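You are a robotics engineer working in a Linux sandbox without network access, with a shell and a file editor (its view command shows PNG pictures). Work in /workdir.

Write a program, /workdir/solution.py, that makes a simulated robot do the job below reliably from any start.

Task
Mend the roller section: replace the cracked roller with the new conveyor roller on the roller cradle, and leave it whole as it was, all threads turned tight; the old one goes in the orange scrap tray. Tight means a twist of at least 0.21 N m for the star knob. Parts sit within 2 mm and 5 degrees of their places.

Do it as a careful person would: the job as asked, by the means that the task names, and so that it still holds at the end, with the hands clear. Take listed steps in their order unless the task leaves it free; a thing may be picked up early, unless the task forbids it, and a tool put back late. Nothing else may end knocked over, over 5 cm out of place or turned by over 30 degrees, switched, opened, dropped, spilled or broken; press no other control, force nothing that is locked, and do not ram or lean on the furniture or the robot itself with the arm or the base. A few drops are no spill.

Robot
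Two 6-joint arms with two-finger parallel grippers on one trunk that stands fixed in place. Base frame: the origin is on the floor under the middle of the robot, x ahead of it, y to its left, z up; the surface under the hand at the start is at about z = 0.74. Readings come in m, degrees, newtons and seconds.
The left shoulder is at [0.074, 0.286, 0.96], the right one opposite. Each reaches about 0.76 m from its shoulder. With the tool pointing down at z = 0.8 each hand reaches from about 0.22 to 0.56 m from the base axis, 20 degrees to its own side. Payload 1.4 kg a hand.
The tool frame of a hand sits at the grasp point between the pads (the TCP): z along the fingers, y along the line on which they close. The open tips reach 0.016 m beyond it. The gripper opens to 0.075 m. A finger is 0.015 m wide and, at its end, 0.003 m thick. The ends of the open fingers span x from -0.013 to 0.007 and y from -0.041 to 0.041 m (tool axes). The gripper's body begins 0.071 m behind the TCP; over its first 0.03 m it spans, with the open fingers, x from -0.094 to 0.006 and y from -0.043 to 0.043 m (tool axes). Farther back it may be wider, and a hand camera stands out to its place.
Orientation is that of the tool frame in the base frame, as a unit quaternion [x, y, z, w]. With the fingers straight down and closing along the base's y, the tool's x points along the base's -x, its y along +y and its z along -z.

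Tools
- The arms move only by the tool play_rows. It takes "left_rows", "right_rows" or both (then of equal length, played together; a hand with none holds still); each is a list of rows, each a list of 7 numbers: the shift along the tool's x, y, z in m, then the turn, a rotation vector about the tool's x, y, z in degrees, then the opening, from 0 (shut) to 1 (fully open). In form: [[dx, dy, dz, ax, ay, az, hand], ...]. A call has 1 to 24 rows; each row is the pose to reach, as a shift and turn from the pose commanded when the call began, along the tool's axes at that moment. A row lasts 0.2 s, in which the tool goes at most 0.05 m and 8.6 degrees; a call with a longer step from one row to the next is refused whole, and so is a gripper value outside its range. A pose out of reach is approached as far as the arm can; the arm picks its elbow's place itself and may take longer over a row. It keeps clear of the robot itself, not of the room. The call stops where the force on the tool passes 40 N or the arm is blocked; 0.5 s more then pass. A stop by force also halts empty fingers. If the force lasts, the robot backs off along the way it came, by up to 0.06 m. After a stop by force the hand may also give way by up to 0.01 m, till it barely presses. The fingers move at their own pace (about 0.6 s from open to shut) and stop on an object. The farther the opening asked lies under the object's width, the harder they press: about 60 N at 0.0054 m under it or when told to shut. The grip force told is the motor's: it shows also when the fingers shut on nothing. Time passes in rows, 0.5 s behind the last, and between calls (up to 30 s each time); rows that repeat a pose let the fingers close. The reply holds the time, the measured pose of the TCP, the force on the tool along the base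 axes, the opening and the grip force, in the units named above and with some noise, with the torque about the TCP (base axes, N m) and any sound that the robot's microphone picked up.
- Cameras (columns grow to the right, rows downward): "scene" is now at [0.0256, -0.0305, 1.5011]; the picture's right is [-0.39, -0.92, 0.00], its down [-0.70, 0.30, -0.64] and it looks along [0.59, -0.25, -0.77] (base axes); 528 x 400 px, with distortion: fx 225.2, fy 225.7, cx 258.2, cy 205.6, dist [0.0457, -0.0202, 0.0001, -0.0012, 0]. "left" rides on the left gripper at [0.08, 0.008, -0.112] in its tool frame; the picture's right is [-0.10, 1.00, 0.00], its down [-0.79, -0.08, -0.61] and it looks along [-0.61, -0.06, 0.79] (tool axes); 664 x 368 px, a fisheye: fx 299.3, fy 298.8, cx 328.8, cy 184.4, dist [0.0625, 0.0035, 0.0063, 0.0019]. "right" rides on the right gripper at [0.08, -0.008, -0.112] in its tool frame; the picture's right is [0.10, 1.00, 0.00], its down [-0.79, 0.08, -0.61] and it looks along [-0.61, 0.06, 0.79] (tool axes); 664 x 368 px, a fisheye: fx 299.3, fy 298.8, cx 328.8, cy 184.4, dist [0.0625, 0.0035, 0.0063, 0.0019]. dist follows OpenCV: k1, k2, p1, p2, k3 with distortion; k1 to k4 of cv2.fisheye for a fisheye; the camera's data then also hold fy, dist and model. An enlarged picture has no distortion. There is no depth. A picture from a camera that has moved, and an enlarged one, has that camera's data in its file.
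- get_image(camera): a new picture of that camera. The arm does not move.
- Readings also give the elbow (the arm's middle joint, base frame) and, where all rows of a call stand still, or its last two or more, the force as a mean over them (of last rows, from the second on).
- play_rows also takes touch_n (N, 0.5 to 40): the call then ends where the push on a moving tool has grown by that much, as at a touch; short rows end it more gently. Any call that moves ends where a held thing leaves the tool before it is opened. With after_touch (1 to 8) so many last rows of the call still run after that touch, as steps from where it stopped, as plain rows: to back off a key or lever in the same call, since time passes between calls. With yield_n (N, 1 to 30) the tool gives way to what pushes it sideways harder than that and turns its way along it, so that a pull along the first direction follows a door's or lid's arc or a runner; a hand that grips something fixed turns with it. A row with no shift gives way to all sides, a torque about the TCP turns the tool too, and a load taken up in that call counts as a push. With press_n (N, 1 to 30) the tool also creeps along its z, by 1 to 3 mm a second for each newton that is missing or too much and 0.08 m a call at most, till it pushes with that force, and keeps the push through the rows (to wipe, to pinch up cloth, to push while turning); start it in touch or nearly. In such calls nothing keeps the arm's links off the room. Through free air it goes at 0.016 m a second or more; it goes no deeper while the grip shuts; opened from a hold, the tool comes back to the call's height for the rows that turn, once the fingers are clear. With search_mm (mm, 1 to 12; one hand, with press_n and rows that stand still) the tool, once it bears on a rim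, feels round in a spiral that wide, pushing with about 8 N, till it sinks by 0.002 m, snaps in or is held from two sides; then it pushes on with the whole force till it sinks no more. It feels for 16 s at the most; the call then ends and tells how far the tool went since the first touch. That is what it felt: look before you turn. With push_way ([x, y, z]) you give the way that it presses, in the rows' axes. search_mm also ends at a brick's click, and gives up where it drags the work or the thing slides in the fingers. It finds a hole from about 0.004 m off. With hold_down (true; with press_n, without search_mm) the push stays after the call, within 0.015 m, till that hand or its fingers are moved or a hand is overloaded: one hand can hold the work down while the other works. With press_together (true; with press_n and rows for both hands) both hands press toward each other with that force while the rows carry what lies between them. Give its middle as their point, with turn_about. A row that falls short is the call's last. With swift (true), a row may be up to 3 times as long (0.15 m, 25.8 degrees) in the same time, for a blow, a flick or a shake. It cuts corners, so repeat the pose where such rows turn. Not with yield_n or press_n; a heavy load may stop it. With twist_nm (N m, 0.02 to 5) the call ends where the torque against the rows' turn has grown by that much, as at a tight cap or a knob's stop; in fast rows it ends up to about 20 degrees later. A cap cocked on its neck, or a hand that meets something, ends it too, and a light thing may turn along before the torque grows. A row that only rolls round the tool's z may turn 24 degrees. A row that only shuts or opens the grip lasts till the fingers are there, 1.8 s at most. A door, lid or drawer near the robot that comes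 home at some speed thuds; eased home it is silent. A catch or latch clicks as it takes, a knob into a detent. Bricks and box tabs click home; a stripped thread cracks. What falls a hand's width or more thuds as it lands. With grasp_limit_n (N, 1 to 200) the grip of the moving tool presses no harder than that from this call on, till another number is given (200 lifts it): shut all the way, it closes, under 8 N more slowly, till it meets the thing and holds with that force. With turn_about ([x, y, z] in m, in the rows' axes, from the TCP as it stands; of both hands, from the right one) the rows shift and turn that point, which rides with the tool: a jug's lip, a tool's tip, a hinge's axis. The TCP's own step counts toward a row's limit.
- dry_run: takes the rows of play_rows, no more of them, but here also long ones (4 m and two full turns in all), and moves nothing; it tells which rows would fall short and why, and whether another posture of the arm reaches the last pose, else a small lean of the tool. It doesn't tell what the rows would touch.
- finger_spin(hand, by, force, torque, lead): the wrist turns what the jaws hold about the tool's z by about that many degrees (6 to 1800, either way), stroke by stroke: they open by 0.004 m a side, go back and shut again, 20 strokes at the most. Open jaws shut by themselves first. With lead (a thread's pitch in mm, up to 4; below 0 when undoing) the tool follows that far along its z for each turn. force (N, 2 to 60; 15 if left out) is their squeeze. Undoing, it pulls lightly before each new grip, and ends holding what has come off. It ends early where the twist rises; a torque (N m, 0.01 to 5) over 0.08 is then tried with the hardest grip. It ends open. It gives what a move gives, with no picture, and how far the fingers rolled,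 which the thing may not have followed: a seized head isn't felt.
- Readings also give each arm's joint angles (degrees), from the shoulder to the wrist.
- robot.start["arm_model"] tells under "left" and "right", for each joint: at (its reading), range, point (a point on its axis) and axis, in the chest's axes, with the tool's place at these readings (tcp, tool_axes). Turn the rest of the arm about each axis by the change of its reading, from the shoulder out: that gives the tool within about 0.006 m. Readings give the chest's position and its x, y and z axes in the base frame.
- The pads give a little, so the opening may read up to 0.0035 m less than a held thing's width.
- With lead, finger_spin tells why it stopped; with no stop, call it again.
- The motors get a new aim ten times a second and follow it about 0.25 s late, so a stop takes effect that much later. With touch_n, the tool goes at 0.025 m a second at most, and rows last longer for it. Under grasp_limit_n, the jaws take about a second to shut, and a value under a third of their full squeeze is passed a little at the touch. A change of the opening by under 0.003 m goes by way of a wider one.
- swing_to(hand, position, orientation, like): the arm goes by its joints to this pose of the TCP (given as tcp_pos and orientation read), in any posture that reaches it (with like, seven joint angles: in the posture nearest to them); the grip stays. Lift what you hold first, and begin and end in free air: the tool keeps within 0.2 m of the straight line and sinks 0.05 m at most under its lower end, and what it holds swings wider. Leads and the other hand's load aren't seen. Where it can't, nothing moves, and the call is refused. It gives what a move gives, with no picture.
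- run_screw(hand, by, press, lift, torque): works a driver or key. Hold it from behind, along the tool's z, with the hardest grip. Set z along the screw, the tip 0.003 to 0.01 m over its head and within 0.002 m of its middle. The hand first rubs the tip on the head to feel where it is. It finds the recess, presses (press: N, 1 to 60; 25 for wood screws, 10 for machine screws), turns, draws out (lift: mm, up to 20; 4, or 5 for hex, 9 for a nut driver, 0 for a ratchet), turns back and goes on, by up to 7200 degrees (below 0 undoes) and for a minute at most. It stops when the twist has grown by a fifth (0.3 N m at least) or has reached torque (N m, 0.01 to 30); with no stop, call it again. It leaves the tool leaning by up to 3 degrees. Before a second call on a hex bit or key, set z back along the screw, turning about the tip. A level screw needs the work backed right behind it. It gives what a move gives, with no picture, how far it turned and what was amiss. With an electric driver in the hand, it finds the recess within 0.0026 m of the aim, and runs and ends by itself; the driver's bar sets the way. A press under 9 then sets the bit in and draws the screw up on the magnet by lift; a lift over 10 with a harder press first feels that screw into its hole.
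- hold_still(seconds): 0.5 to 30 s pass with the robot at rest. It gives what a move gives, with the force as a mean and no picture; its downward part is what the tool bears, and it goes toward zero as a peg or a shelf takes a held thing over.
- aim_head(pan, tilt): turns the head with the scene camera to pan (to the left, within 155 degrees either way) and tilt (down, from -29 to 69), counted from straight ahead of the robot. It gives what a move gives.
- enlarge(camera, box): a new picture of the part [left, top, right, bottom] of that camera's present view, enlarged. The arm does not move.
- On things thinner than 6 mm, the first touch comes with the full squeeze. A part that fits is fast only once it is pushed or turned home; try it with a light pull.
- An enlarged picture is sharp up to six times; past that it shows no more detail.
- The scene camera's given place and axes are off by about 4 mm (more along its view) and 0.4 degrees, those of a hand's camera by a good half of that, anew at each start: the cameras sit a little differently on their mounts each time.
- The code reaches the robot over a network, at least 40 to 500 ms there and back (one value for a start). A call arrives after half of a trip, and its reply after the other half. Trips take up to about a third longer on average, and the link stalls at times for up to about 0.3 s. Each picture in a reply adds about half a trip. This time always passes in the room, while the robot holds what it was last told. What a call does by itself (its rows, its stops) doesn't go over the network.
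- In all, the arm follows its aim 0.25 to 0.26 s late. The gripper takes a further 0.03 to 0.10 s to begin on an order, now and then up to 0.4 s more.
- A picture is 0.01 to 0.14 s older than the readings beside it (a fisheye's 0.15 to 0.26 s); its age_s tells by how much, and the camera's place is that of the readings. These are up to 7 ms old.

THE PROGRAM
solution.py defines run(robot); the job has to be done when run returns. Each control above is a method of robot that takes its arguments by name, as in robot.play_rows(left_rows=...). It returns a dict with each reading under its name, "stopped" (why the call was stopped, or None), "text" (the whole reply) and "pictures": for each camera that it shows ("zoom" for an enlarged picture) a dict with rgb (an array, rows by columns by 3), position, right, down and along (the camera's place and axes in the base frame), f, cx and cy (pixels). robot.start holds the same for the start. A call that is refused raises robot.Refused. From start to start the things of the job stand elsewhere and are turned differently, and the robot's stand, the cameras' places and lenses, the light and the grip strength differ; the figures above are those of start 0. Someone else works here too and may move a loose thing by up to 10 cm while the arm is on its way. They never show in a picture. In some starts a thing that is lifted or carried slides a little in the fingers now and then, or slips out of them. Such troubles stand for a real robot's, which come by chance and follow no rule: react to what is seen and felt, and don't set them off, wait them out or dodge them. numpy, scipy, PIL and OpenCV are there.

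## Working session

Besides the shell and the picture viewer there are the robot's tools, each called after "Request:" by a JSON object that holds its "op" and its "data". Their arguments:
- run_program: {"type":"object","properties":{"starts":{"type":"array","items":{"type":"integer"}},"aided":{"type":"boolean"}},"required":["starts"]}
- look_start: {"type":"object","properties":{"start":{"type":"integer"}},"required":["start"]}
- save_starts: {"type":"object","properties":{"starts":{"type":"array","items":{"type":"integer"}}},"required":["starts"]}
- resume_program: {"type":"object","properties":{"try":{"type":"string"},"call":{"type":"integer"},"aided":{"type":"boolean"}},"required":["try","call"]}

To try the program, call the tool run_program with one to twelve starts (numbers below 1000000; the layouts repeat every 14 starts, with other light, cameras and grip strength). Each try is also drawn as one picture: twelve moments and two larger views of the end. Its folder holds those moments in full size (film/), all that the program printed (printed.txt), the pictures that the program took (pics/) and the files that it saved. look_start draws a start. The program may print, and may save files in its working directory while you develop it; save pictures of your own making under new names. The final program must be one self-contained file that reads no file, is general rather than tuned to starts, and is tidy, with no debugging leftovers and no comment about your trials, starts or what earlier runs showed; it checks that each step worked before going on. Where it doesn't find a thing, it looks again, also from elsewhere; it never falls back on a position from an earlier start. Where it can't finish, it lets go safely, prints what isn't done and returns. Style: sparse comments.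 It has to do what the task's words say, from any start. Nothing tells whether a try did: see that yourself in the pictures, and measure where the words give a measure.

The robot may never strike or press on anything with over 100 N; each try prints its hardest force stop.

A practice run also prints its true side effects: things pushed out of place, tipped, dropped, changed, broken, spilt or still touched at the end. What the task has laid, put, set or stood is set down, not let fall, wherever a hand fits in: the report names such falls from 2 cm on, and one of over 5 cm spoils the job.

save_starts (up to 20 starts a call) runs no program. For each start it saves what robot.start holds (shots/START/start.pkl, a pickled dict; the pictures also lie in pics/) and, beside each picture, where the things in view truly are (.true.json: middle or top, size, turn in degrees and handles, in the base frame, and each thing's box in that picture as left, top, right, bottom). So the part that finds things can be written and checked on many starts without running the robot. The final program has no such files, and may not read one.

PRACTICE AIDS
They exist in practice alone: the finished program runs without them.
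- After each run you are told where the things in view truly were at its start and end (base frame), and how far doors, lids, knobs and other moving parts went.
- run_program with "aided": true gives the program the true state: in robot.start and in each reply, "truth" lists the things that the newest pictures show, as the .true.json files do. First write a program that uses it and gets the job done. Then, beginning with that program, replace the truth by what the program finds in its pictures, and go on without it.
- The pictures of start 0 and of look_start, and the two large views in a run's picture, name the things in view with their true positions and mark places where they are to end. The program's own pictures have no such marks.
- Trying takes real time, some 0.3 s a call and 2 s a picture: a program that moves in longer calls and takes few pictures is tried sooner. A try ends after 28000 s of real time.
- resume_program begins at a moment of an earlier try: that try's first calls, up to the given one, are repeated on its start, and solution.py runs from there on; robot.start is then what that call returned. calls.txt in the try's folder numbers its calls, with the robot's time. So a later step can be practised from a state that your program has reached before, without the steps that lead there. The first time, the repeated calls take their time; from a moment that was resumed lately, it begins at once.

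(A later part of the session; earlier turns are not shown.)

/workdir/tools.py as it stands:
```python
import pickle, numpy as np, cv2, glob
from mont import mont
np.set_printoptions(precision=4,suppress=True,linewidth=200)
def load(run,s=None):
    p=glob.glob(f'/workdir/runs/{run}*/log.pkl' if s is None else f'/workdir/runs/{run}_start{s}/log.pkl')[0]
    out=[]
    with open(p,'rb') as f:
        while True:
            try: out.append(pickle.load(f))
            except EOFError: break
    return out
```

```bash
cd /workdir; cat src/d_arm.py
```

```text
# The arms

class Chain:
    """The kinematics of one arm."""
    JOINTS = [0, 1, 3, 4, 5, 6]

    def __init__(self, start, side):
        model = start["arm_model"][side]
        chest = frame(start["chest position"], rot(rotvec(np.array(start["chest axes"]).T)))
        self.zero = np.radians(model["at"])[self.JOINTS]
        self.low, self.high = np.radians(model["range"])[self.JOINTS].T
        self.points = apply(chest, model["point"])[self.JOINTS]
        self.axes = unit(np.array(model["axis"]) @ chest[:3, :3].T)[self.JOINTS]
        self.tool = chest @ frame(model["tcp"], rot(rotvec(np.array(model["tool_axes"]).T)))

    def forward(self, q):
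        R, t, points, axes = np.eye(3), np.zeros(3), [], []
        for point, axis, Q in zip(self.points, self.axes, rot(self.axes * (q - self.zero)[:, None])):
            points.append(R @ point + t)
            axes.append(R @ axis)
            t, R = t + R @ (point - Q @ point), R @ Q
        T = frame(t, R) @ self.tool
        return T, np.c_[np.cross(axes, T[:3, 3] - points), axes].T

    def solve(self, T, q):
        """Joint angles near q for the pose T, and by how much they miss it."""
        weight = np.repeat([1, 0.2], 3)
        for _ in range(40):
            F, J = self.forward(q)
            miss, J = diff(T, F) * weight, J * weight[:, None]
            if norm(miss) < 1e-5:
                break
            step = np.linalg.solve(J.T @ J + 2e-5 * np.eye(6), J.T @ miss)
            q = np.clip(q + step * min(1, 0.4 / abs(step).max()), self.low, self.high)
        return q, norm(miss)

    def slack(self, q):
        """Degrees left to the nearest limit; a straight elbow is given more room."""
        return min(*(q - self.low), *(self.high - q), q[2] - 20 * DEG) / DEG


class Hand:
    """An arm with its gripper and camera.

    A Kalman filter keeps the errors of the readings: an offset for each joint, the error
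    of the section's place, and a second offset for each joint that fades as it moves.
    """
    WANDER = np.r_[np.zeros(12), np.radians([0.15, 0.15, 0.2, 0.25, 0.25, 0.25])] ** 2

    def __init__(self, robot, side):
        self.robot, self.side = robot, side
        self.sign = 1 if side == "left" else -1
        self.chain = Chain(robot.start, side)
        self.section = np.eye(4)
        self.errors = np.zeros(18)
        self.cov = np.diag(np.r_[np.radians([1, 2, 2, 3, 2, 3]), [0.006] * 3, 0.003, 0.003, 0.01,
                                 np.zeros(6)] ** 2 + self.WANDER)
        self.width = OPEN
        self.part = self.seat = None
        self.touching = False
        self.note(robot.start)
        self.command, self.rest = self.read, self.q
        self.mount = self.given_mount = inv(self.read) @ View(robot.start["pictures"][side]).given

    def note(self, reply):
        def reading(name):
            return np.array(reply[f"{self.side}_{name}"])
        self.read = frame(reading("tcp_pos"), Rotation.from_quat(reading("orientation")).as_matrix())
        self.q = self.chain.solve(self.read, np.radians(reading("joint angles"))[Chain.JOINTS])[0]
        self.force, self.moment = reading("ft_force"), reading("moment")
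        self.opening = float(reading("opening"))

    def corrected(self, q, change=0):
        errors = self.errors + change
        tool = self.chain.forward(q + errors[:6] + errors[12:])[0]
        return inv(nudge(self.section, errors[6:12])) @ tool

    @property
    def pose(self):
        return self.corrected(self.q)

    @property
    def held(self):
        return self.pose @ self.seat

    def holding(self, position, yaw):
        """The tool's pose, with that heading, in which the held part lies level at position."""
        back = inv(self.seat)
        lobes = 0 if self.part.long else 90 - heading(back @ turn(Z, 90))
        return lying(*position, yaw + lobes) @ back

    def joints(self, pose, near=None):
        """The joint readings at which the tool truly has this pose, or None."""
        offsets = self.errors[:6] + self.errors[12:]
        goal = nudge(self.section, self.errors[6:12]) @ pose
        q, miss = self.chain.solve(goal, self.rest if near is None else near + offsets)
        return q - offsets if miss < 1e-3 else None

    def slack(self, pose):
        q = self.joints(pose)
        return -1 if q is None else self.chain.slack(q)

    def play(self, aims, **options):
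        """Plays poses in the terms of the readings; tells why it stopped, if it did."""
        base = self.command
        for i in range(0, len(aims), 24):
            steps = [inv(base) @ T for T in aims[i:i + 24]]
            rows = [[*T[:3, 3], *rotvec(T[:3, :3]) / DEG, self.width / OPEN] for T in steps]
            before = self.q
            reply = self.robot.play_rows(**{f"{self.side}_rows": np.array(rows).tolist()}, **options)
            self.note(reply)
            fade = np.r_[np.ones(12), np.exp(-abs(self.q - before) / 0.1 - 0.02)]
            self.errors = self.errors * fade
            self.cov = self.cov * np.outer(fade, fade) + np.diag((1 - fade ** 2) * self.WANDER)
            self.command, base = self.command @ steps[-1], base @ steps[-1]
            pull = 1 if reply["stopped"] else 0 if self.touching else 0.2
            self.command = nudge(self.command, pull * diff(self.read, self.command))
            dev_play(self, reply, base, options)  #dev
            if self.part and self.opening < self.part.width - 0.006:
                part, self.part = self.part, None
                raise Lost(part)
            if reply["stopped"]:
                if "touch_n" in options or "twist_nm" in options:
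                    return reply["stopped"]
                raise Trouble(f"the {self.side} arm {reply['stopped']}")

    def follow(self, poses, **options):
        q, aims = self.q, []
        for pose in poses:
            q = self.joints(pose, q)
            if q is None or self.chain.slack(q) < 0.5:
                raise Trouble(f"the {self.side} arm cannot reach {pose[:3, 3].round(2)}")
            aims.append(self.chain.forward(q)[0])
        return self.play(aims, **options)

    def commanded(self):
        return self.pose @ inv(self.read) @ self.command

    def move(self, goal, step=0.02, turn_step=6, **options):
        start = self.commanded()
        d = diff(goal, start)
        n = int(max(norm(d[:3]) / step, norm(d[3:]) / DEG / turn_step)) + 1
        poses = [nudge(start, d * i / n) for i in range(1, n + 1)] + [goal]
        return self.follow(poses, **options)

    def shift(self, by, **options):
        return self.move(frame(by) @ self.commanded(), **options)

    def settle(self, goal, within=0.001):
        """Works off the lag of the joints by the readings; only in free air."""
        for _ in range(3):
            if self.off(goal) < within:
                return
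            self.command = nudge(self.command, 0.3 * diff(self.read, self.command))
            self.move(goal)

    def off(self, goal):
        d = diff(goal, self.pose)
        return max(norm(d[:3]), 0.08 * norm(d[3:]))

    def route(self, *goals):
        """The joint angles of a way through the goals, or None."""
        stops = [self.chain.solve(self.command, self.q)[0]] + [self.joints(goal) for goal in goals]
        if any(q is None for q in stops):
            return None
        way = []
        for a, b in zip(stops, stops[1:]):
            coarse = [self.chain.forward(q)[0] for q in np.linspace(a, b, 13)]
            d = np.array([diff(A, B) for A, B in zip(coarse, coarse[1:])])
            n = 12 * max(norm(d[:, :3], axis=1).max() / 0.035, norm(d[:, 3:], axis=1).max() / DEG / 7.5)
            way += list(np.linspace(a, b, int(n) + 2)[1:])
        return way + way[-1:]

    def drive(self, way):
        self.play([self.chain.forward(q)[0] for q in way])

    def open(self, width):
        self.part, self.width = None, width
        self.play([self.command])
        self.touching = False

    def shut(self, force):
        self.width, self.touching = 0, True
        self.play([self.command], grasp_limit_n=force)

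    def grasp(self, part, pose, force):
        self.shut(force)
        if abs(self.opening - part.width) > 0.005:
            self.open(part.width + 0.015)
            raise Trouble(f"the {self.side} hand missed the {part.name}")
        T = inv(self.pose) @ pose
        z = unit(T[:3, 2] * [1, 0, 1])
        y = Y if part.long else unit(np.cross(z, T[:3, 0]))
        self.part, self.seat = part, frame(T[:3, 3] * [1, 0, 1], np.c_[np.cross(y, z), y, z])

    def picture(self, box=None):
        if box:
            view = View(self.robot.enlarge(camera=self.side, box=box)["pictures"]["zoom"])
        else:
            view = View(self.robot.get_image(camera=self.side)["pictures"][self.side])
        self.read = view.given @ inv(self.given_mount)
        self.q = self.chain.solve(self.read, self.q)[0]
        view.pose = self.pose @ self.mount
        return view

    def look(self, box=None):
        view = self.picture(box)
        for points in gripper_solids(self.opening):
            view.hide(apply(self.pose, points))
        return view

    def calibrate(self):
        """Finds how the camera sits relative to the fingers."""
        pairs = []
        for width in (OPEN, 0.03):
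            self.open(width)
            pairs.append((self.picture(CLOSE_UP), finger_edges(self.opening)))
        M = inv(self.given_mount)
        _, shift = best_shift(pairs[0][0], [M], pairs[0][1], 30, 2)
        match = Match(pairs, frame((*shift * M[2, 3], 0)) @ M, spread(4, 0.15))
        dev_log("calibrate", self.side, match.share, (inv(match.M) - self.given_mount)[:3, 3] * 1000)  #dev
        if match.share > 0.55:
            self.mount = inv(match.M)
        return match.share > 0.55

    def sight(self, view, model):
        """Corrects the readings by a view of the section; tells whether that worked."""
        pose = self.pose
        J = np.array([diff(self.corrected(self.q, 1e-5 * e), pose) for e in np.eye(18)]).T / 1e-5
        expected = J @ self.cov @ J.T
        doubt = np.sqrt(np.trace(expected[3:, 3:])) / DEG
        turns = np.arange(-6, 7, 3) if doubt > 1.5 else [0]
        M, shift = best_shift(view, [turn(Z, a) @ inv(view.pose) for a in turns], model,
                              48 if doubt > 1.5 else 15)
        M = frame(R=rot([-shift[1], shift[0], 0])) @ M
        match = Match([(view, model)], M, spread(15, 4), 10 if doubt > 1.5 else 6)
        dev_fit("sight", view, match, model)  #dev
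        if match.share < 0.5 or match.count < 90:
            return False
        seen = inv(match.M) @ inv(self.mount)
        lever = np.eye(6)
        lever[:3, 3:] = np.cross(np.eye(3), seen[:3, 3]).T
        noise = lever @ match.cov @ lever.T / 2 + spread(0.1, 0.06)
        news, total = diff(seen, pose), expected + noise
        dev_log("  news", news * MM_DEG, "chi2 %.0f" % (news @ inv(total) @ news))  #dev
        if news @ inv(total) @ news > 60 and (match.share < 0.65 or match.count < 150):
            return False
        gain = self.cov @ J.T @ inv(total)
        self.errors, self.cov = self.errors + gain @ news, self.cov - gain @ J @ self.cov
        view.pose = self.pose @ self.mount
        return True

    def inspect(self, view):
        """Measures how the held part sits in the fingers; tells whether that worked."""
        part, camera = self.part, inv(self.mount)
        axes = np.kron(np.eye(2), self.seat[:3, :3].T)
        give = axes @ spread([3, 0.4, 3], [0.5, 4, 0.5 if part.long else 10]) @ axes.T
        match = Match([(view, part.edges)], camera @ self.seat, give, 6)
        if match.share < 0.8:
            poses = [camera @ nudge(self.seat, np.r_[0.003 * x, 0, 0.003 * z, Y * a * DEG]) @ turn(Z, b)
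                     for x in range(-5, 6) for z in range(-3, 4) for a in range(-21, 22, 7)
                     for b in ((0,) if part.long else (0, 30))]
            other = Match([(view, part.edges)], best_shift(view, poses, part.edges, 0)[0], give, 6)
            match = max(match, other, key=lambda m: m.share)
        dev_fit("inspect " + part.name, view, match, part.edges)  #dev
        if match.share < 0.5:
            return False
        dev_log("  slid", diff(self.mount @ match.M, self.seat) * MM_DEG)  #dev
        self.seat = self.mount @ match.M
        return True
```

```bash
cd /workdir; cat src/e_bench.py src/f_handling.py
```

```text
# The bench

def level(T, long=True):
    """T with its y axis level, and its x axis too unless the thing is long."""
    x = unit(T[:3, 0] * [1, 1, long])
    y = unit(np.cross(Z, x))
    return frame(T[:3, 3], np.c_[x, y, np.cross(x, y)])


def beside_section(view):
    return view.without(*[corners(middle, half, 5) for middle, half in SECTION_BOXES[::2]])


def candidates(part, view, middle, radius, count, z=None):
    z = TABLE + part.half[2] if z is None else z
    reach = radius + part.half[0] + 0.04
    plan = Plan(view, z, middle[:2] - reach, middle[:2] + reach, 0.002 if radius < 0.2 else 0.004)
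    colour = np.clip(plan.logs @ part.colour, 0, 0.6)
    near = norm(plan.points[..., :2] - middle[:2], axis=-1) < radius
    half = np.minimum(part.half[:2], [0.05 if part.half[0] < 0.07 else 1, 1])
    yaws = np.arange(0, 180, 1 + 0.4 // part.half[0]) if part.long else [0]
    found = plan.peaks(lambda yaw: plan.bar(colour, half, yaw, 0.8 * part.half[2]) * near, yaws, count, part.half[0] + 0.02)
    return [T for score, T in found if score > max(0.08, 0.5 * found[0][0])]


def fit_part(part, view, T):
    """The match of a part that lies at about T."""
    turns = (-4, 0, 4) if part.long else (0, 15, 30, 45)
    poses = [inv(view.pose) @ frame(Z * z) @ T @ turn(Z, a) for a in turns for z in (-0.006, 0, 0.006)]
    M, shift = best_shift(view, poses, part.edges, 24, 2)
    M = frame(R=rot([-shift[1], shift[0], 0])) @ M
    match = Match([(view, part.edges)], M, spread([8, 8, 5], [1.5, 1.5, 8]), 5)
    dev_fit("find " + part.name, view, match, part.edges)  #dev
    match.whole = match.count / len(part.edges(inv(match.M)[:3, 3]))
    match.merit = match.share + 0.5 * match.whole if match.share > 0.55 and match.whole > 0.25 else 0
    match.pose = level(view.pose @ match.M, part.long)
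    return match


def spot(part, view, radius):
    """Where a hand's view shows the part, near where it was, or None."""
    view = beside_section(view)
    matches = [fit_part(part, view, part.pose)]
    if matches[0].share < 0.8 or not matches[0].merit:
        matches += [fit_part(part, view, T) for T in candidates(part, view, part.pose[:3, 3], radius, 3)]
    best = max(matches, key=lambda match: match.merit)
    return best.pose if best.merit else None


class Bench:
    """What the head camera shows."""
    HEAD = [(-20, 58), (10, 55), (-45, 55)]
    LOW, HIGH, CELL = np.array([-0.4, -0.65]), np.array([0.4, 0.65]), 0.004

    def __init__(self, robot):
        self.robot = robot
        self.correction = np.eye(4)
        self.view = self.section = self.cracked = None
        self.parts, self.fields = [], {}

    def look(self, pan, tilt):
        self.robot.aim_head(pan=pan, tilt=tilt)
        self.view = View(self.robot.get_image(camera="scene")["pictures"]["scene"])
        self.view.pose = self.correction @ self.view.given

    def zoom(self, middle, radius):
        size = np.array(self.view.mask.shape[::-1])
        half = size / size[1] * self.view.focal[0] * radius / norm(middle - self.view.pose[:3, 3])
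        half = np.maximum(half, size / 12)
        at = np.clip(self.view.project(middle), half, size - half)
        box = np.r_[at - half, at + half].astype(int).tolist()
        view = View(self.robot.enlarge(camera="scene", box=box)["pictures"]["zoom"])
        view.pose = self.correction @ view.given
        return view

    def find_section(self):
        model = section_edges({}, True)
        for head in self.HEAD:
            self.look(*head)
            plan = Plan(self.view, BENCH_HEIGHT - TABLE + 0.02, (0.2, -0.6), (0.8, 0.6), 0.004)

            def rails(yaw):
                across, along = plan.axes(0.19, yaw)
                off = abs(across - RAIL_X)
                on = (off < 0.008) & (along < 0.15)
                beside = (abs(off - 0.029) < 0.011) & (along < 0.15)
                beyond = (off < 0.012) & (abs(along - 0.169) < 0.011)
                return plan.mean(plan.light, 1.0 * on)[0] - plan.mean(plan.light, 1.0 * (beside | beyond))[0]

            for _, T in plan.peaks(rails, np.arange(-45, 46, 3)):
                view = self.zoom(T[:3, 3], 0.18)
                poses = [inv(view.pose) @ T @ lying(0, 0, z - 0.02, a)
                         for a in range(-2, 3) for z in (-0.02, 0, 0.02)]
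                M, shift = best_shift(view, poses, model, 24, 2)
                match = Match([(view, model)], frame((*shift * M[2, 3], 0)) @ M, spread(20, [0.4, 0.4, 3]), 6)
                dev_fit("section", view, match, model)  #dev
                if match.share > 0.75:
                    return self.take_section(view, match)
        raise Trouble("the roller section is not in sight")

    def take_section(self, view, match):
        seen = view.given @ match.M
        self.section, self.correction = level(seen, False), inv(seen)
        for v in (view, self.view):
            v.pose = self.correction @ v.given
        tops = np.array([apply(slot_pose(i), corners((0, 0, 0.011), (0.03, 0.004, 0), 5)) for i in range(6)])
        colours = np.median(np.log(view.sample(view.project(tops)) + 4), axis=1)
        odd = (np.median(colours, axis=0) - colours) @ BLUE
        if odd.max() < 0.3:
            raise Trouble("no cracked roller is in sight")
        self.cracked = int(odd.argmax())

    def find(self, part):
        """Searches the whole bench for a part, with the arms out of the way."""
        for head in [None] + self.HEAD:
            if head:
                self.look(*head)
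            for T in candidates(part, beside_section(self.view), np.zeros(3), 0.6, 4):
                match = fit_part(part, beside_section(self.zoom(T[:3, 3], part.half[0] + 0.03)), T)
                if match.merit:
                    part.pose, part.lost = match.pose, False
                    dev_log("found", part.name, dev_pose(part.pose))  #dev
                    return
        raise Trouble(f"the {part.name} is not in sight")

    def map_clutter(self):
        """Notes where things stand that are none of the known parts, and which are tall."""
        view = self.view.without(*[corners(middle, np.add(half, 0.003)) for middle, half in SECTION_BOXES],
                                 *[part.solid(part.pose) for part in self.parts])
        plan = Plan(self.view, TABLE, self.LOW, self.HIGH, self.CELL)
        slope = np.hypot(*[cv2.Sobel(plan.logs, -1, *d) / 8 for d in ((1, 0), (0, 1))]).max(-1)
        busy = (slope > 0.05) | (norm(plan.logs - plan.light[..., None], axis=-1) > 0.17) | ~plan.seen
        busy = cv2.morphologyEx(busy.astype(np.uint8), cv2.MORPH_CLOSE, np.ones((3, 3)))
        labels = cv2.connectedComponents(1 - busy, connectivity=4)[1]
        near = (norm(plan.points[..., :2], axis=-1) < 0.3) & (labels > 0)
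        low = (labels != np.bincount(labels[near]).argmax()) & (view.sees(view.project(plan.points)) | ~plan.seen)
        low = cv2.morphologyEx(low.astype(np.uint8), cv2.MORPH_OPEN, np.ones((4, 4))) > 0
        tall = low & (plan.points[..., 0] > -0.2)
        eye = view.pose[:3, 3]
        for z in np.arange(0.02, 0.2, 0.02):
            behind = eye + (plan.points - eye) * (eye[2] - TABLE) / (eye[2] - TABLE - z)
            tall &= low[self.cells(behind)]
        for top, taken in ((TABLE + 0.035, low), (0.5, tall)):
            outside, inside = (cv2.distanceTransform(a.astype(np.uint8), cv2.DIST_L2, 3) for a in (~taken, taken))
            self.fields[top] = (outside - inside) * self.CELL

    def cells(self, points):
        i = np.rint((np.clip(points[..., :2], self.LOW, self.HIGH - 2 * self.CELL) - self.LOW) / self.CELL)
        return i[..., 1].astype(int), i[..., 0].astype(int)

    def clearance(self, points, but=()):
        """How far the points keep from everything on the bench."""
        gaps = [np.maximum(field[self.cells(points)], points[:, 2] - top) for top, field in self.fields.items()]
        return min(np.min(gaps), box_distance(points, SECTION_BOXES),
                   box_distance(apply(self.section, points), [ROBOT_PLATE]),
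                   *[part.distance(points) for part in self.parts if part not in but])
# Picking up and setting down

def backed(pose, by):
    return pose @ frame(-Z * by)


def raised(pose, z):
    return frame(Z * max(0, z - pose[2, 3])) @ pose


def grip_pose(part, T, yaw=0, pitch=0, roll=0, offset=0):
    """A grip on a part at T, as deep as the surface under it allows."""
    tips = apply(down(0, pitch, roll), np.vstack(gripper_solids(part.width + 0.004)[:2]))
    height = (part.gap - part.half[2] - tips[:, 2].min()) / np.cos(roll * DEG)
    return T @ turn(Z, yaw) @ turn(X, roll) @ frame((offset, 0, height)) @ down(0, pitch)


class Handler:
    def __init__(self, robot):
        self.right, self.left = Hand(robot, "right"), Hand(robot, "left")
        self.bench = Bench(robot)
        self.rollers, self.near_rail = {}, True
        self.parked = set()

    def section_model(self):
        return section_edges(self.rollers, self.near_rail)

    def park(self, hand):
        if hand not in self.parked:
            goal = inv(hand.section) @ frame((0.12, 0.6 * hand.sign, 0.98)) @ down(75 * hand.sign)
            if self.bench.fields:
                self.travel(hand, inv(hand.section) @ frame((0.3, 0.35 * hand.sign, 0.96)) @ down(20 * hand.sign))
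            hand.drive(hand.route(goal))
            self.parked.add(hand)

    def travel(self, hand, goal):
        """Goes to the goal by the first way that keeps clear of everything."""
        self.parked.discard(hand)
        start = hand.pose
        points = hand_points(hand.opening)
        if hand.part:
            points = np.vstack([points, hand.part.solid(hand.seat, 7)])
        ways = [[goal]]
        for z in (0.03, 0.07, 0.12):
            ends = raised(start, z), raised(goal, z)
            inner = nudge(ends[0], diff(ends[1], ends[0]) * [0.5, 0.5, 0.5, 0, 0, 0])
            inner = frame(inner[:3, 3] - 0.06 * X) @ down(0, 15)
            ways += [[*ends, goal], [ends[0], inner, ends[1], goal]]
        best, most = None, -np.inf
        for way in filter(None, (hand.route(*goals) for goals in ways)):
            swept = [apply(hand.corrected(q), points) for q in way]
            gaps = np.array([min(self.bench.clearance(p), p[:, 2].min() - TABLE) for p in swept])
            merit = -np.sum(np.minimum(gaps - 0.015, 0) ** 2) ** 0.5
            if merit > most + 0.003:
                best, most = way, merit
            if merit > -0.003:
                break
        dev_log("travel", hand.side, dev_pose(goal @ np.diag([-1., 1, -1, 1])), "merit mm", most * 1000)  #dev
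        if best is None:
            raise Trouble(f"the {hand.side} arm cannot reach {goal[:3, 3].round(2)}")
        hand.drive(best)

    def sight(self, hand, view=None):
        view = view or hand.look()
        rest = view.without(hand.part.solid(hand.held, 5)) if hand.part else view
        seen = hand.sight(rest, self.section_model())
        view.pose = rest.pose
        return seen

    def align(self, hand, goal, within=0.0008):
        """Brings the hand to goal(), which is taken anew after each picture."""
        for _ in range(4):
            hand.settle(goal(), within)
            view = hand.look()
            seen = (not hand.part or hand.inspect(view)) and self.sight(hand, view)
            if seen and norm(diff(goal(), hand.pose)[:3]) < 2 * within:
                return hand.settle(goal(), within)
            if not seen:
                hand.shift((0.004, -0.004, 0.004))
        if not seen:
            raise Trouble(f"the {hand.side} camera does not make out the work")

    def wake(self, hand, poses):
        """Calibrates a hand, and learns its errors from views of the section."""
        calibrated, sightings = False, 0
        for pose in filter(lambda pose: hand.slack(pose) > 5, poses):
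            self.travel(hand, pose)
            calibrated = calibrated or hand.calibrate()
            sightings += calibrated and self.sight(hand)
        if not sightings:
            raise Trouble(f"the {hand.side} camera does not make out the section")

    def grips(self, hand, part, T):
        """Grips on a part at T that the arm can reach, with their costs, the cheapest first."""
        if not part.long:
            T = frame(T[:3, 3])
            options = [(abs(yaw) / 60, yaw, 0, 0, 0) for yaw in range(-90, 91, 30)]
        elif part.half[0] > 0.1:
            options = [(abs(pitch) / 5, yaw, pitch, 0, 0) for yaw in (0, 180) for pitch in (0, 15, -15, 30)]
        else:
            options = [(abs(pitch - PITCH) / 10 + (roll / 8) ** 2 + abs(offset + 0.005) * 50, yaw, pitch, roll, offset)
                       for yaw in (0, 180) for pitch in (PITCH, 15, 35, 0, -20, 45)
                       for roll in (0, -8, 8, -15, 15, -22, 22, -30, 30) for offset in (-0.005, -0.022, 0.012)]
        points = hand_points(part.width + 0.012)
        best = (np.inf, None)
        for cost, *angles in sorted(options):
            if cost >= best[0]:
                break
            pose = grip_pose(part, T, *angles)
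            stages = pose, backed(pose, 0.025), backed(pose, HOVER), frame(Z * 0.025) @ pose
            gap = self.bench.clearance(np.vstack([apply(P, points) for P in stages]), [part])
            cost += (max(0, 0.015 - gap) / 0.006) ** 2
            if cost < best[0] and (slack := hand.slack(pose)) > 4:
                slack = min(slack, hand.slack(stages[3]))
                cost += (max(0, 20 - slack) / 8) ** 2
                if slack > 4 and cost < best[0]:
                    best = (cost, pose)
                    dev_best = (angles, "gap", gap * 1000, "slack", slack)  #dev
        dev_log("grip plan", hand.side, part.name, best[0], *(dev_best if best[1] is not None else ()))  #dev
        return best

    def plan_grip(self, hand, part):
        pose = self.grips(hand, part, part.pose)[1]
        if pose is None:
            raise Trouble(f"the {part.name} is out of reach of the {hand.side} arm")
        return pose

    def see(self, hand, part, radius):
        """Finds the part anew in the hand's picture; tells how far that moved it."""
        view = hand.look()
        self.sight(hand, view)
        if hand.part:
            view.hide(hand.part.solid(hand.held, 5))
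        pose = spot(part, view, radius)
        if pose is None:
            raise Lost(part, "is not where it was")
        if pose[:3, 0] @ part.pose[:3, 0] < 0:
            pose = pose @ turn(Z, 180)
        change, part.pose = diff(pose, part.pose), pose
        dev_log("see", part.name, dev_pose(pose))  #dev
        return norm(change[:3]) + part.long * part.half[0] * norm(change[3:])

    def pick(self, hand, part):
        hand.open(part.width + 0.03)
        self.travel(hand, backed(self.plan_grip(hand, part), 0.11))
        self.see(hand, part, 0.14)
        for _ in range(4):
            pose = self.plan_grip(hand, part)
            relative = (inv(part.pose) if part.long else frame(-part.pose[:3, 3])) @ pose
            self.travel(hand, backed(pose, HOVER))
            if self.see(hand, part, 0.12) < 0.012:
                break
        else:
            raise Trouble(f"the {part.name} does not lie still")
        pose = (part.pose if part.long else frame(part.pose[:3, 3])) @ relative
        hand.width = part.width + 0.014
        hand.move(backed(pose, 0.025))
        hand.settle(backed(pose, 0.025), 0.0015)
        hand.move(pose, 0.01)
        hand.settle(pose, 0.0015)
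        hand.grasp(part, part.pose, 30)
        self.bench.parts.remove(part)
        hand.shift(Z * 0.025, step=0.01)
        hand.touching = False
        if not hand.inspect(hand.look()):
            dev_log("no inspection after pick")  #dev

    def free_place(self, hand, wish, yaws, taker):
        """A tool pose that lays the held part on the bench near wish, handy for the taker."""
        part = hand.part
        points = hand_points(part.width + 0.016)
        steps = np.arange(-0.26, 0.261, 0.01)
        places = np.array([(wish[0] + x, wish[1] + y, TABLE + part.half[2]) for x in steps for y in steps])

        def handy(T):
            poses = [grip_pose(part, T, yaw, PITCH) for yaw in (0, 180)] if taker else []
            return not taker or any(self.bench.clearance(apply(P, points)) > 0.008 and taker.slack(P) > 15
                                    for P in poses)

        best = (np.inf, None)
        for yaw in yaws:
            origin = hand.holding((0, 0, 0), yaw)
            body = np.vstack([apply(origin, points), part.solid(origin @ hand.seat, 9)])
            costs = 30 * norm(places[:, :2] - wish, axis=1) + abs(yaw - yaws[0]) / 30
            for i in np.argsort(costs):
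                if costs[i] >= best[0]:
                    break
                pose = frame(places[i]) @ origin
                own = part.solid(pose @ hand.seat, 9)
                cost = costs[i] + (max(0, 0.02 - self.bench.clearance(body + places[i])) / 0.005) ** 2
                cost += sum((max(0, 0.04 - other.distance(own)) / 0.012) ** 2 for other in self.bench.parts)
                if cost < best[0] and hand.slack(pose) > 15 and handy(pose @ hand.seat):
                    best = (cost, pose)
        dev_log("free place", part.name, best[0], *([dev_pose(best[1] @ hand.seat)] if best[1] is not None else []))  #dev
        if best[1] is None:
            raise Trouble(f"there is no room for the {part.name}")
        return best[1]

    def lay(self, hand, pose):
        """Sets the held part down by touch, lets go and backs off."""
        part = hand.part
        hand.move(frame(Z * 0.008) @ pose, 0.015)
        hand.touching = True
        hand.shift(-Z * 0.022, step=0.004, touch_n=3)
        if hand.pose[2, 3] > pose[2, 3] + 0.012:
            raise Trouble(f"something is in the way of the {part.name}")
        part.pose = level(hand.held, part.long)
        hand.open(part.width + 0.012)
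        self.bench.parts.append(part)
        hand.move(backed(hand.commanded(), HOVER), 0.015)

    def set_aside(self, hand, wish, yaws, taker=None):
        part = hand.part
        pose = self.free_place(hand, wish, yaws, taker)
        self.travel(hand, frame(Z * 0.03) @ pose)
        self.lay(hand, pose)
        self.see(hand, part, 0.1)
```

```bash
cd /workdir; cat src/g_job.py src/dev.py; cat ed.py lg.sh show.py
```

```text
# The job

def over_stud(z, yaw):
    return frame((-RAIL_X, 0, z)) @ down(yaw)


class Job(Handler):
    STROKE = (-90, 120)
    GRIP_Z = KNOB_Z + 0.008

    def __init__(self, robot):
        super().__init__(robot)
        roller = (0.06, ROLLER_R, ROLLER_R)
        self.new = Part("new roller", roller, roller_edges(BLUE), BLUE)
        self.old = Part("cracked roller", roller, roller_edges(TAN), TAN)
        self.knob = Part("star knob", (0.016, 0.0155, 0.01), knob_edges, DARK)
        self.rail = Part("guide rail", RAIL_HALF, rail_edges, BRIGHT, 0.005)
        self.tray = Part("scrap tray", (0.085, 0.055, 0.0175), tray_edges, ORANGE)

    def survey(self):
        for hand in (self.left, self.right):
            self.park(hand)
        self.bench.find_section()
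        self.left.section = self.right.section = self.bench.section
        self.rollers = {i: TAN if i == self.bench.cracked else BLUE for i in range(6)}
        for part in (self.new, self.tray):
            self.bench.find(part)
        self.bench.parts = [self.new, self.tray]
        self.bench.map_clutter()
        self.wake(self.right, [frame((-0.1, -0.04, 0.12)) @ down(0), over_stud(0.08, 60),
                               over_stud(0.07, 120), over_stud(0.08, -30), over_stud(0.07, -90)])

    def stroke(self, start, end, z, bias, step, **options):
        n = int(np.ceil(abs(end - start) / step))
        poses = [over_stud(z + bias * min(1, i / 3), start + (end - start) * i / n) for i in range(1, n + 1)]
        return self.right.follow(poses + poses[-1:], **options)

    def unscrew(self):
        hand, (low, high), z = self.right, self.STROKE, self.GRIP_Z
        hand.width = 0.046
        self.travel(hand, over_stud(0.07, low))
        hand.move(over_stud(z, low), 0.01)
        for count in range(24):
            if count % 4 == 0:
                self.align(hand, lambda: over_stud(z, low), 0.001)
            hand.grasp(self.knob, frame((-RAIL_X, 0, z - 0.008)), 25 if count else 60)
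            before = hand.pose[2, 3]
            self.stroke(low, high, z, 0.01, 15, swift=True)
            if hand.pose[2, 3] > before + 0.0045:
                hand.shift(Z * 0.008, step=0.004)
                if hand.pose[2, 3] > before + 0.011:
                    hand.move(over_stud(0.072, high), 0.01)
                    hand.touching = False
                    return
            z = min(z + 0.00058, self.GRIP_Z + 0.007)
            hand.move(over_stud(z, high))
            hand.open(0.046)
            self.stroke(high, low, z, 0, 22, swift=True)
        raise Trouble("the star knob does not come off")

    def lift_rail(self):
        hand, pose = self.right, grip_pose(self.rail, rail_seat(-1))
        hand.width = 0.034
        self.travel(hand, backed(pose, 0.04))
        self.align(hand, lambda: backed(pose, 0.025), 0.001)
        hand.move(pose, 0.01)
        hand.settle(pose, 0.001)
        hand.grasp(self.rail, rail_seat(-1), 60)
        hand.move(backed(pose, 0.046), 0.005)
        hand.touching, self.near_rail = False, False
        hand.shift(-X * 0.04)

    def tilted(self, angle, out, up=0):
        """The roller with its near end raised, and drawn out along its axis."""
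        pivot = frame(X * 0.054)
        return frame(Z * up) @ slot_pose(self.bench.cracked) @ pivot @ turn(Y, angle) @ inv(pivot) @ frame(-X * out)

    def take_old_out(self):
        hand, slot = self.right, slot_pose(self.bench.cracked)
        pose = grip_pose(self.old, slot, 0, PITCH, 0, -0.005)
        hand.width = 0.04
        self.travel(hand, frame(Z * 0.06) @ pose)
        self.align(hand, lambda: frame(Z * 0.028) @ pose, 0.001)
        hand.move(pose, 0.01)
        hand.settle(pose, 0.001)
        hand.grasp(self.old, slot, 30)
        del self.rollers[self.bench.cracked]
        way = [(3, 0), (6, 0.001), (9, 0.002), (12, 0.003), (12, 0.008), (12, 0.014), (12, 0.02),
               (12, 0.02, 0.01), (12, 0.02, 0.025), (12, 0.02, 0.04), (12, 0.02, 0.055)]
        hand.follow([self.tilted(*step) @ inv(hand.seat) for step in way for _ in range(2)])
        hand.touching = False

    def scrap_old(self):
        hand = self.left
        self.park(self.right)
        self.wake(hand, [frame((-0.1, 0.15, 0.12)) @ down(-65, 15), frame((-0.11, 0.12, 0.1)) @ down(-30, 20),
                         frame((-0.08, 0.14, 0.09)) @ down(10, 20)])
        self.pick(hand, self.old)
        for _ in range(4):
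            yaw = (heading(self.tray.pose) + 90) % 180 - 90
            pose = hand.holding(apply(self.tray.pose, (0, 0, ROLLER_R - 0.0135)), yaw)
            self.travel(hand, frame(Z * 0.06) @ pose)
            if self.see(hand, self.tray, 0.14) < 0.01:
                break
        self.lay(hand, pose)
        self.old.edges, self.old.colour = roller_edges(-ORANGE), -ORANGE
        self.see(hand, self.old, 0.06)
        self.park(hand)

    def fits_in(self, seat):
        """Whether the fingers keep clear of the section with the roller held like this."""
        boxes = [((RAIL_X, 0, -0.015), (0.009, 0.15, 0.035)), ((-RAIL_X, 0, -0.025), (0.009, 0.15, 0.025)),
                 SECTION_BOXES[2], ((-RAIL_X, 0, 0.016), (0.004, 0.004, 0.016))]
        poses = [self.tilted(*step) @ inv(seat) for step in ((0, 0), (12, 0), (12, 0.02))]
        depth = -inv(seat)[2, 3]
        return depth > -0.011 and all(self.right.slack(pose) > 8
                                      and box_distance(apply(pose, hand_points(0.04)), boxes) > 0.006 for pose in poses)

    def put_new_in(self):
        hand = self.right
        self.pick(hand, self.new)
        if not self.fits_in(hand.seat):
            self.set_aside(hand, (-0.15, -0.18), (0, -30, 30))
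            self.pick(hand, self.new)

        def at(*step):
            return self.tilted(*step) @ inv(hand.seat)

        self.travel(hand, at(12, 0.018, 0.06))
        self.align(hand, lambda: at(12, 0.018, 0.03), 0.0015)
        hand.move(at(12, 0.016), 0.01)
        self.align(hand, lambda: at(12, 0.014), 0.0005)
        hand.touching = True
        hand.follow([at(12, out) for out in (0.011, 0.008, 0.005, 0.002, 0, -0.002, -0.002)])
        dev_log("in", dev_pose(hand.held))  #dev
        hand.follow([at(a, -0.002) for a in (10, 8, 6, 4, 2)] + [at(0, 0), at(0, 0, -0.002), at(0, 0, -0.002)])
        dev_log("down", dev_pose(hand.held))  #dev
        hand.open(0.04)
        hand.shift(Z * 0.05, step=0.015)
        self.rollers[self.bench.cracked] = BLUE
        self.sight(hand)

    def put_rail_on(self):
        hand = self.right
        self.pick(hand, self.rail)

        def at(z, yaw=0, x=0, y=0):
            return frame((x, y, z)) @ rail_seat(-1) @ turn(Z, yaw) @ inv(hand.seat)

        self.travel(hand, at(0.06))
        self.align(hand, lambda: at(0.04), 0.0005)
        hand.touching = True
        hand.move(at(0.016), 0.004)
        dev_log("stud", dev_pose(hand.held))  #dev
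        view = hand.look(); hand.inspect(view); self.sight(hand, view)  #dev
        hand.move(at(-0.005), 0.003)
        dev_log("pins", dev_pose(hand.held))  #dev
        for size in (1, 2, 3):
            if hand.held[2, 3] < RAIL_HALF[2] + 0.002:
                break
            hand.follow([at(-0.005, 0.7 * size * np.sin(a), 0.001 * size * np.sin(0.6 * a), 0.001 * size * np.cos(0.6 * a))
                         for a in np.arange(22) * np.pi / 3.5] + [at(-0.005)] * 2)
            dev_log("wiggled", dev_pose(hand.held))  #dev
        hand.open(0.03)
        hand.shift(Z * 0.05, step=0.015)
        self.near_rail = True
        self.sight(hand)

    def screw_on(self):
        hand, (low, high) = self.right, self.STROKE
        self.pick(hand, self.knob)

        def at(z, yaw=high):
            return hand.holding((-RAIL_X, 0, z), yaw)

        self.travel(hand, at(0.07))
        self.align(hand, lambda: at(0.05), 0.0006)
        hand.touching = True
        hand.move(at(0.031), 0.004)
        dev_log("on stud", dev_pose(hand.held))  #dev
        hand.shut(10)
        hand.follow([at(0.031, yaw) for yaw in np.linspace(high, low, 28)[1:]])
        z = self.GRIP_Z + 0.006
        for count in range(20):
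            hand.move(over_stud(z, low))
            hand.open(0.046)
            self.stroke(low, high, z, 0, 22, swift=True)
            if count % 4 == 0:
                self.align(hand, lambda: over_stud(z, high), 0.001)
            hand.grasp(self.knob, frame((-RAIL_X, 0, z - 0.008)), 10)
            stop = self.stroke(high, low, z, -0.005 if count < 3 else -0.002, 8.3, twist_nm=0.12)
            z = max(z - 0.00058, self.GRIP_Z)
            if stop:
                break
        dev_log("seated after", count)  #dev
        hand.open(0.046)
        hand.move(over_stud(self.GRIP_Z, 30))
        self.align(hand, lambda: over_stud(self.GRIP_Z, 30), 0.001)
        hand.grasp(self.knob, frame((-RAIL_X, 0, KNOB_Z)), 60)
        for yaw in range(30, -30, -20):
            if self.stroke(yaw, yaw - 20, self.GRIP_Z, 0, 0.9, twist_nm=0.3):
                break
        self.robot = hand.robot; r = hand.robot.hold_still(seconds=1); dev_log("held", r["right_moment"])  #dev
        hand.open(0.05)
        hand.shift(Z * 0.05, step=0.015)
        self.sight(hand)

    def steps(self):
        self.survey()
        self.unscrew()
        self.set_aside(self.right, (-0.22, 0.03), (0, 45, -45))
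        self.lift_rail()
        self.set_aside(self.right, (-0.135, 0), (90, 75, 105))
        self.take_old_out()
        self.set_aside(self.right, (-0.15, 0.22), (0, 30, 60, 90), self.left)
        self.scrap_old()
        self.put_new_in()
        self.put_rail_on()
        self.screw_on()
        self.park(self.right)


def run(robot):
    robot = Logged(robot)  #dev
    try:
        Job(robot).steps()
    except Trouble as trouble:
        print("Not done:", trouble)
        dev_log("TROUBLE", trouble)  #dev
import pickle as _pickle
MM_DEG = np.repeat([1000, 1 / DEG], 3)
np.set_printoptions(precision=1, suppress=True, linewidth=200, floatmode="fixed")
_DEV = {"n": 0, "t": 0, "txt": None, "pk": None, "fit": 0, "truth": None}
def dev_log(*a):
    if _DEV["txt"] is None: print(*a); return
    print("[%d %.0f]" % (_DEV["n"], _DEV["t"]), *[("%.2f" % x if isinstance(x, float) else x) for x in a], file=_DEV["txt"], flush=True)
def dev_note(k, v):
    if _DEV["pk"]: _pickle.dump(("note", k, v), _DEV["pk"]); _DEV["pk"].flush()
def dev_pose(T):
    return "%s y%.1f p%.1f r%.1f" % (T[:3, 3] * 1000, heading(T), np.arcsin(np.clip(T[2, 0], -1, 1)) / DEG, np.arcsin(np.clip(T[2, 1], -1, 1)) / DEG)
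def dev_play(h, r, base, options):
    n = h.side
    dev_log(n[0], dev_pose(h.pose @ np.diag([-1., 1, -1, 1])), "lag", diff(h.read, base) * MM_DEG, "F", h.force, "Mz %.2f" % h.moment[2],
            "w %.1f/%.0f" % (h.opening * 1000, r[n + "_grip_force"]), " ".join("%s=%s" % kv for kv in options.items()), (r["stopped"] or "")[:110],
            *[l for l in r["text"].split("\n") if "sound" in l or "heard" in l])
def dev_fit(what, view, match, model):
    _DEV["fit"] += 1
    dev_log("fit#%d" % _DEV["fit"], what, "%.2f/%d" % (match.share, match.count))
    if _DEV["pk"]:
        p, u, nn, c = visible(view, match.M, model)
        ok = np.zeros(len(u), bool)
        if len(u):
            d, w = nearest_edges(view, u, nn, c, 1.5); ok = (abs(d) < .8) & (w > .3)
        dev_note("fit", (_DEV["fit"], what, view.number, u.astype(np.float32), ok, match.M, view.pose, np.packbits(view.mask)))
class Logged:
    def __init__(s, robot):
        s.r = robot; s.start = robot.start; s.Refused = robot.Refused
        _DEV["pk"] = open("log.pkl", "wb"); _DEV["txt"] = open("log.txt", "w")
        _pickle.dump(("start", {}, dict(robot.start)), _DEV["pk"])
    def __getattr__(s, k):
        fn = getattr(s.r, k)
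        def call(**kw):
            out = fn(**kw); _DEV["n"] += 1; _DEV["t"] = out.get("t", _DEV["t"]); _DEV["truth"] = out.get("truth", _DEV["truth"])
            for p in out["pictures"].values(): p["number"] = _DEV["n"]
            _pickle.dump((k, kw, dict(out)), _DEV["pk"]); _DEV["pk"].flush()
            return out
        return call
def sub(p,*pairs):
    p='/workdir/src/'+p+'.py'; s=open(p).read()
    for a,b in zip(pairs[::2],pairs[1::2]):
        assert s.count(a)==1,(p,a,s.count(a)); s=s.replace(a,b)
    open(p,'w').write(s)
def between(p,a,b,new):
    p='/workdir/src/'+p+'.py'; s=open(p).read()
    i=s.index(a); j=s.index(b,i+1) if b else len(s)
    open(p,'w').write(s[:i]+new+s[j:])
#!/bin/bash
# lg.sh RUN START FROM TO : compact log
awk -v a=$3 -v b=$4 '{n=substr($1,2)+0; if(n>=a&&n<=b) print}' runs/$1_start$2/log.txt | sed -E 's/^\[([0-9]+) [0-9]+\]/\1/; s/ +/ /g; s/\[ /[/g; s/grasp_limit_n/G/; s/stopped in row/STOP/; s/\(right hand\)//' | cut -c1-${5:-150}
"""show.py RUN START [fit numbers...] -> pics/a.png ; options: c=cols w=width z=x0,y0,x1,y1 ; pN = plain picture of call N"""
import sys
from tools import *
a=sys.argv[1:]; opt=dict(x.split('=') for x in a if '=' in x); a=[x for x in a if '=' not in x]
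ims=[];lab=[];cache={}
run=a[0]; cur=None
for t in a[1:]:
    if t[0]=='s':
        cur=int(t[1:]); L=load(run,cur); pics={p['number']:p['rgb'] for k,kw,o in L if k not in('note','start') for p in o['pictures'].values()}
        fits={o[0]:o for k,kw,o in L if k=='note' and kw=='fit'}; continue
    k=2
    if t[0]=='p': im=cv2.resize(pics[int(t[1:])][:,:,::-1],None,fx=k,fy=k,interpolation=cv2.INTER_CUBIC); l='s%d %s'%(cur,t)
    else:
        n,what,num,u,ok,M,pose,mask=fits[int(t)]; im=pics[num][:,:,::-1]
        m=np.unpackbits(mask)[:im.shape[0]*im.shape[1]].reshape(im.shape[:2])
        im=cv2.resize((im*(.8+.2*m[...,None])).astype(np.uint8),None,fx=k,fy=k,interpolation=cv2.INTER_CUBIC)
        for p,g in zip(u,ok): cv2.circle(im,tuple(int(x) for x in np.rint((p+.5)*k-.5)),2,(0,255,0) if g else (0,0,255),-1)
        l='s%d #%d %s'%(cur,n,what)
    if 'z' in opt: x0,y0,x1,y1=[int(x)*k for x in opt['z'].split(',')]; im=im[y0:y1,x0:x1]
    ims.append(im); lab.append(l)
w=int(opt.get('w',600)); mont(ims,int(opt.get('c',3)),'/workdir/pics/a.png',(w,int(w*ims[0].shape[0]/ims[0].shape[1])),lab)
```

View /workdir/start0/pics/000_scene.png

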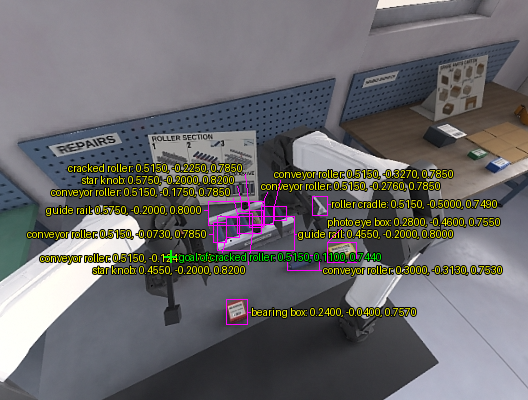

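```bash
cd /workdir; ls runs/015_start5 runs/015_start5/film | head -50; cat src/x5.py; grep -n "in \[" runs/015_start*/log.txt | head; tail -5 runs/015_start5/calls.txt
```

```text
runs/015_start5:
calls.txt
film
film.png
log.pkl
log.txt
pics
printed.txt
solution.py

runs/015_start5/film:
00_0s.png
01_17s.png
02_48s.png
03_74s.png
04_100s.png
05_129s.png
06_178s.png
07_220s.png
08_303s.png
09_382s.png
10_506s.png
11_621s.png
def run(robot):
    robot = Logged(robot); J = Job(robot); J.survey(); h = J.right
    h.width=.046; J.travel(h, over_stud(.07, 90)); J.align(h, lambda: over_stud(.06,90)); h.move(over_stud(.039,90),.005); h.settle(over_stud(.039,90))
    h.shut(60)
    def truth():
        robot.get_image(camera="right"); return [k["yaw"] for k in _DEV["truth"] if k["name"]=="star knob" and k["centre"][0]<.5]
    def step(a,t=False):
        h.follow([over_stud(.039,a)]*2); lag=heading(h.pose@turn(Y,180))-a
        dev_log("TW", "%.1f"%lag, "%.2f"%h.moment[2], *(truth() if t else ())); return lag
    a=90; m=[]
    try:
        while a>30:
            a-=3; step(a); m.append(h.moment[2])
            if np.mean(m[-3:])>.3: break
        h.open(.046); dev_log("TW released", *truth()); a+=3; h.move(over_stud(.039,a)); h.shut(60); dev_log("TW regrip", *truth())
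        for i in range(8): a+=1; step(a,i%2)
        dev_log("TW again")
        for i in range(26): a-=5; step(a,i%3==0)
        h.open(.046); dev_log("TW released", *truth()); a+=3; h.move(over_stud(.039,a)); h.shut(60)
        for i in range(8): a+=1; step(a,i%2)
        h.open(.046); h.shift(Z*.04)
    except Trouble as e: print(e)
runs/015_start0/log.txt:300:[209 363] in [ -6.7 -25.9   6.8] y-0.0 p-13.8 r-0.3
runs/015_start1/log.txt:315:[225 384] in [ -9.1 -25.6   0.5] y0.2 p-14.6 r-0.2
runs/015_start5/log.txt:283:[199 357] in [ -0.5 -26.0   7.4] y-0.1 p-13.1 r-0.3
349 613.0 s play_rows
350 614.6 s play_rows
351 614.7 s get_image
352 618.0 s play_rows
353 621.0 s play_rows
```

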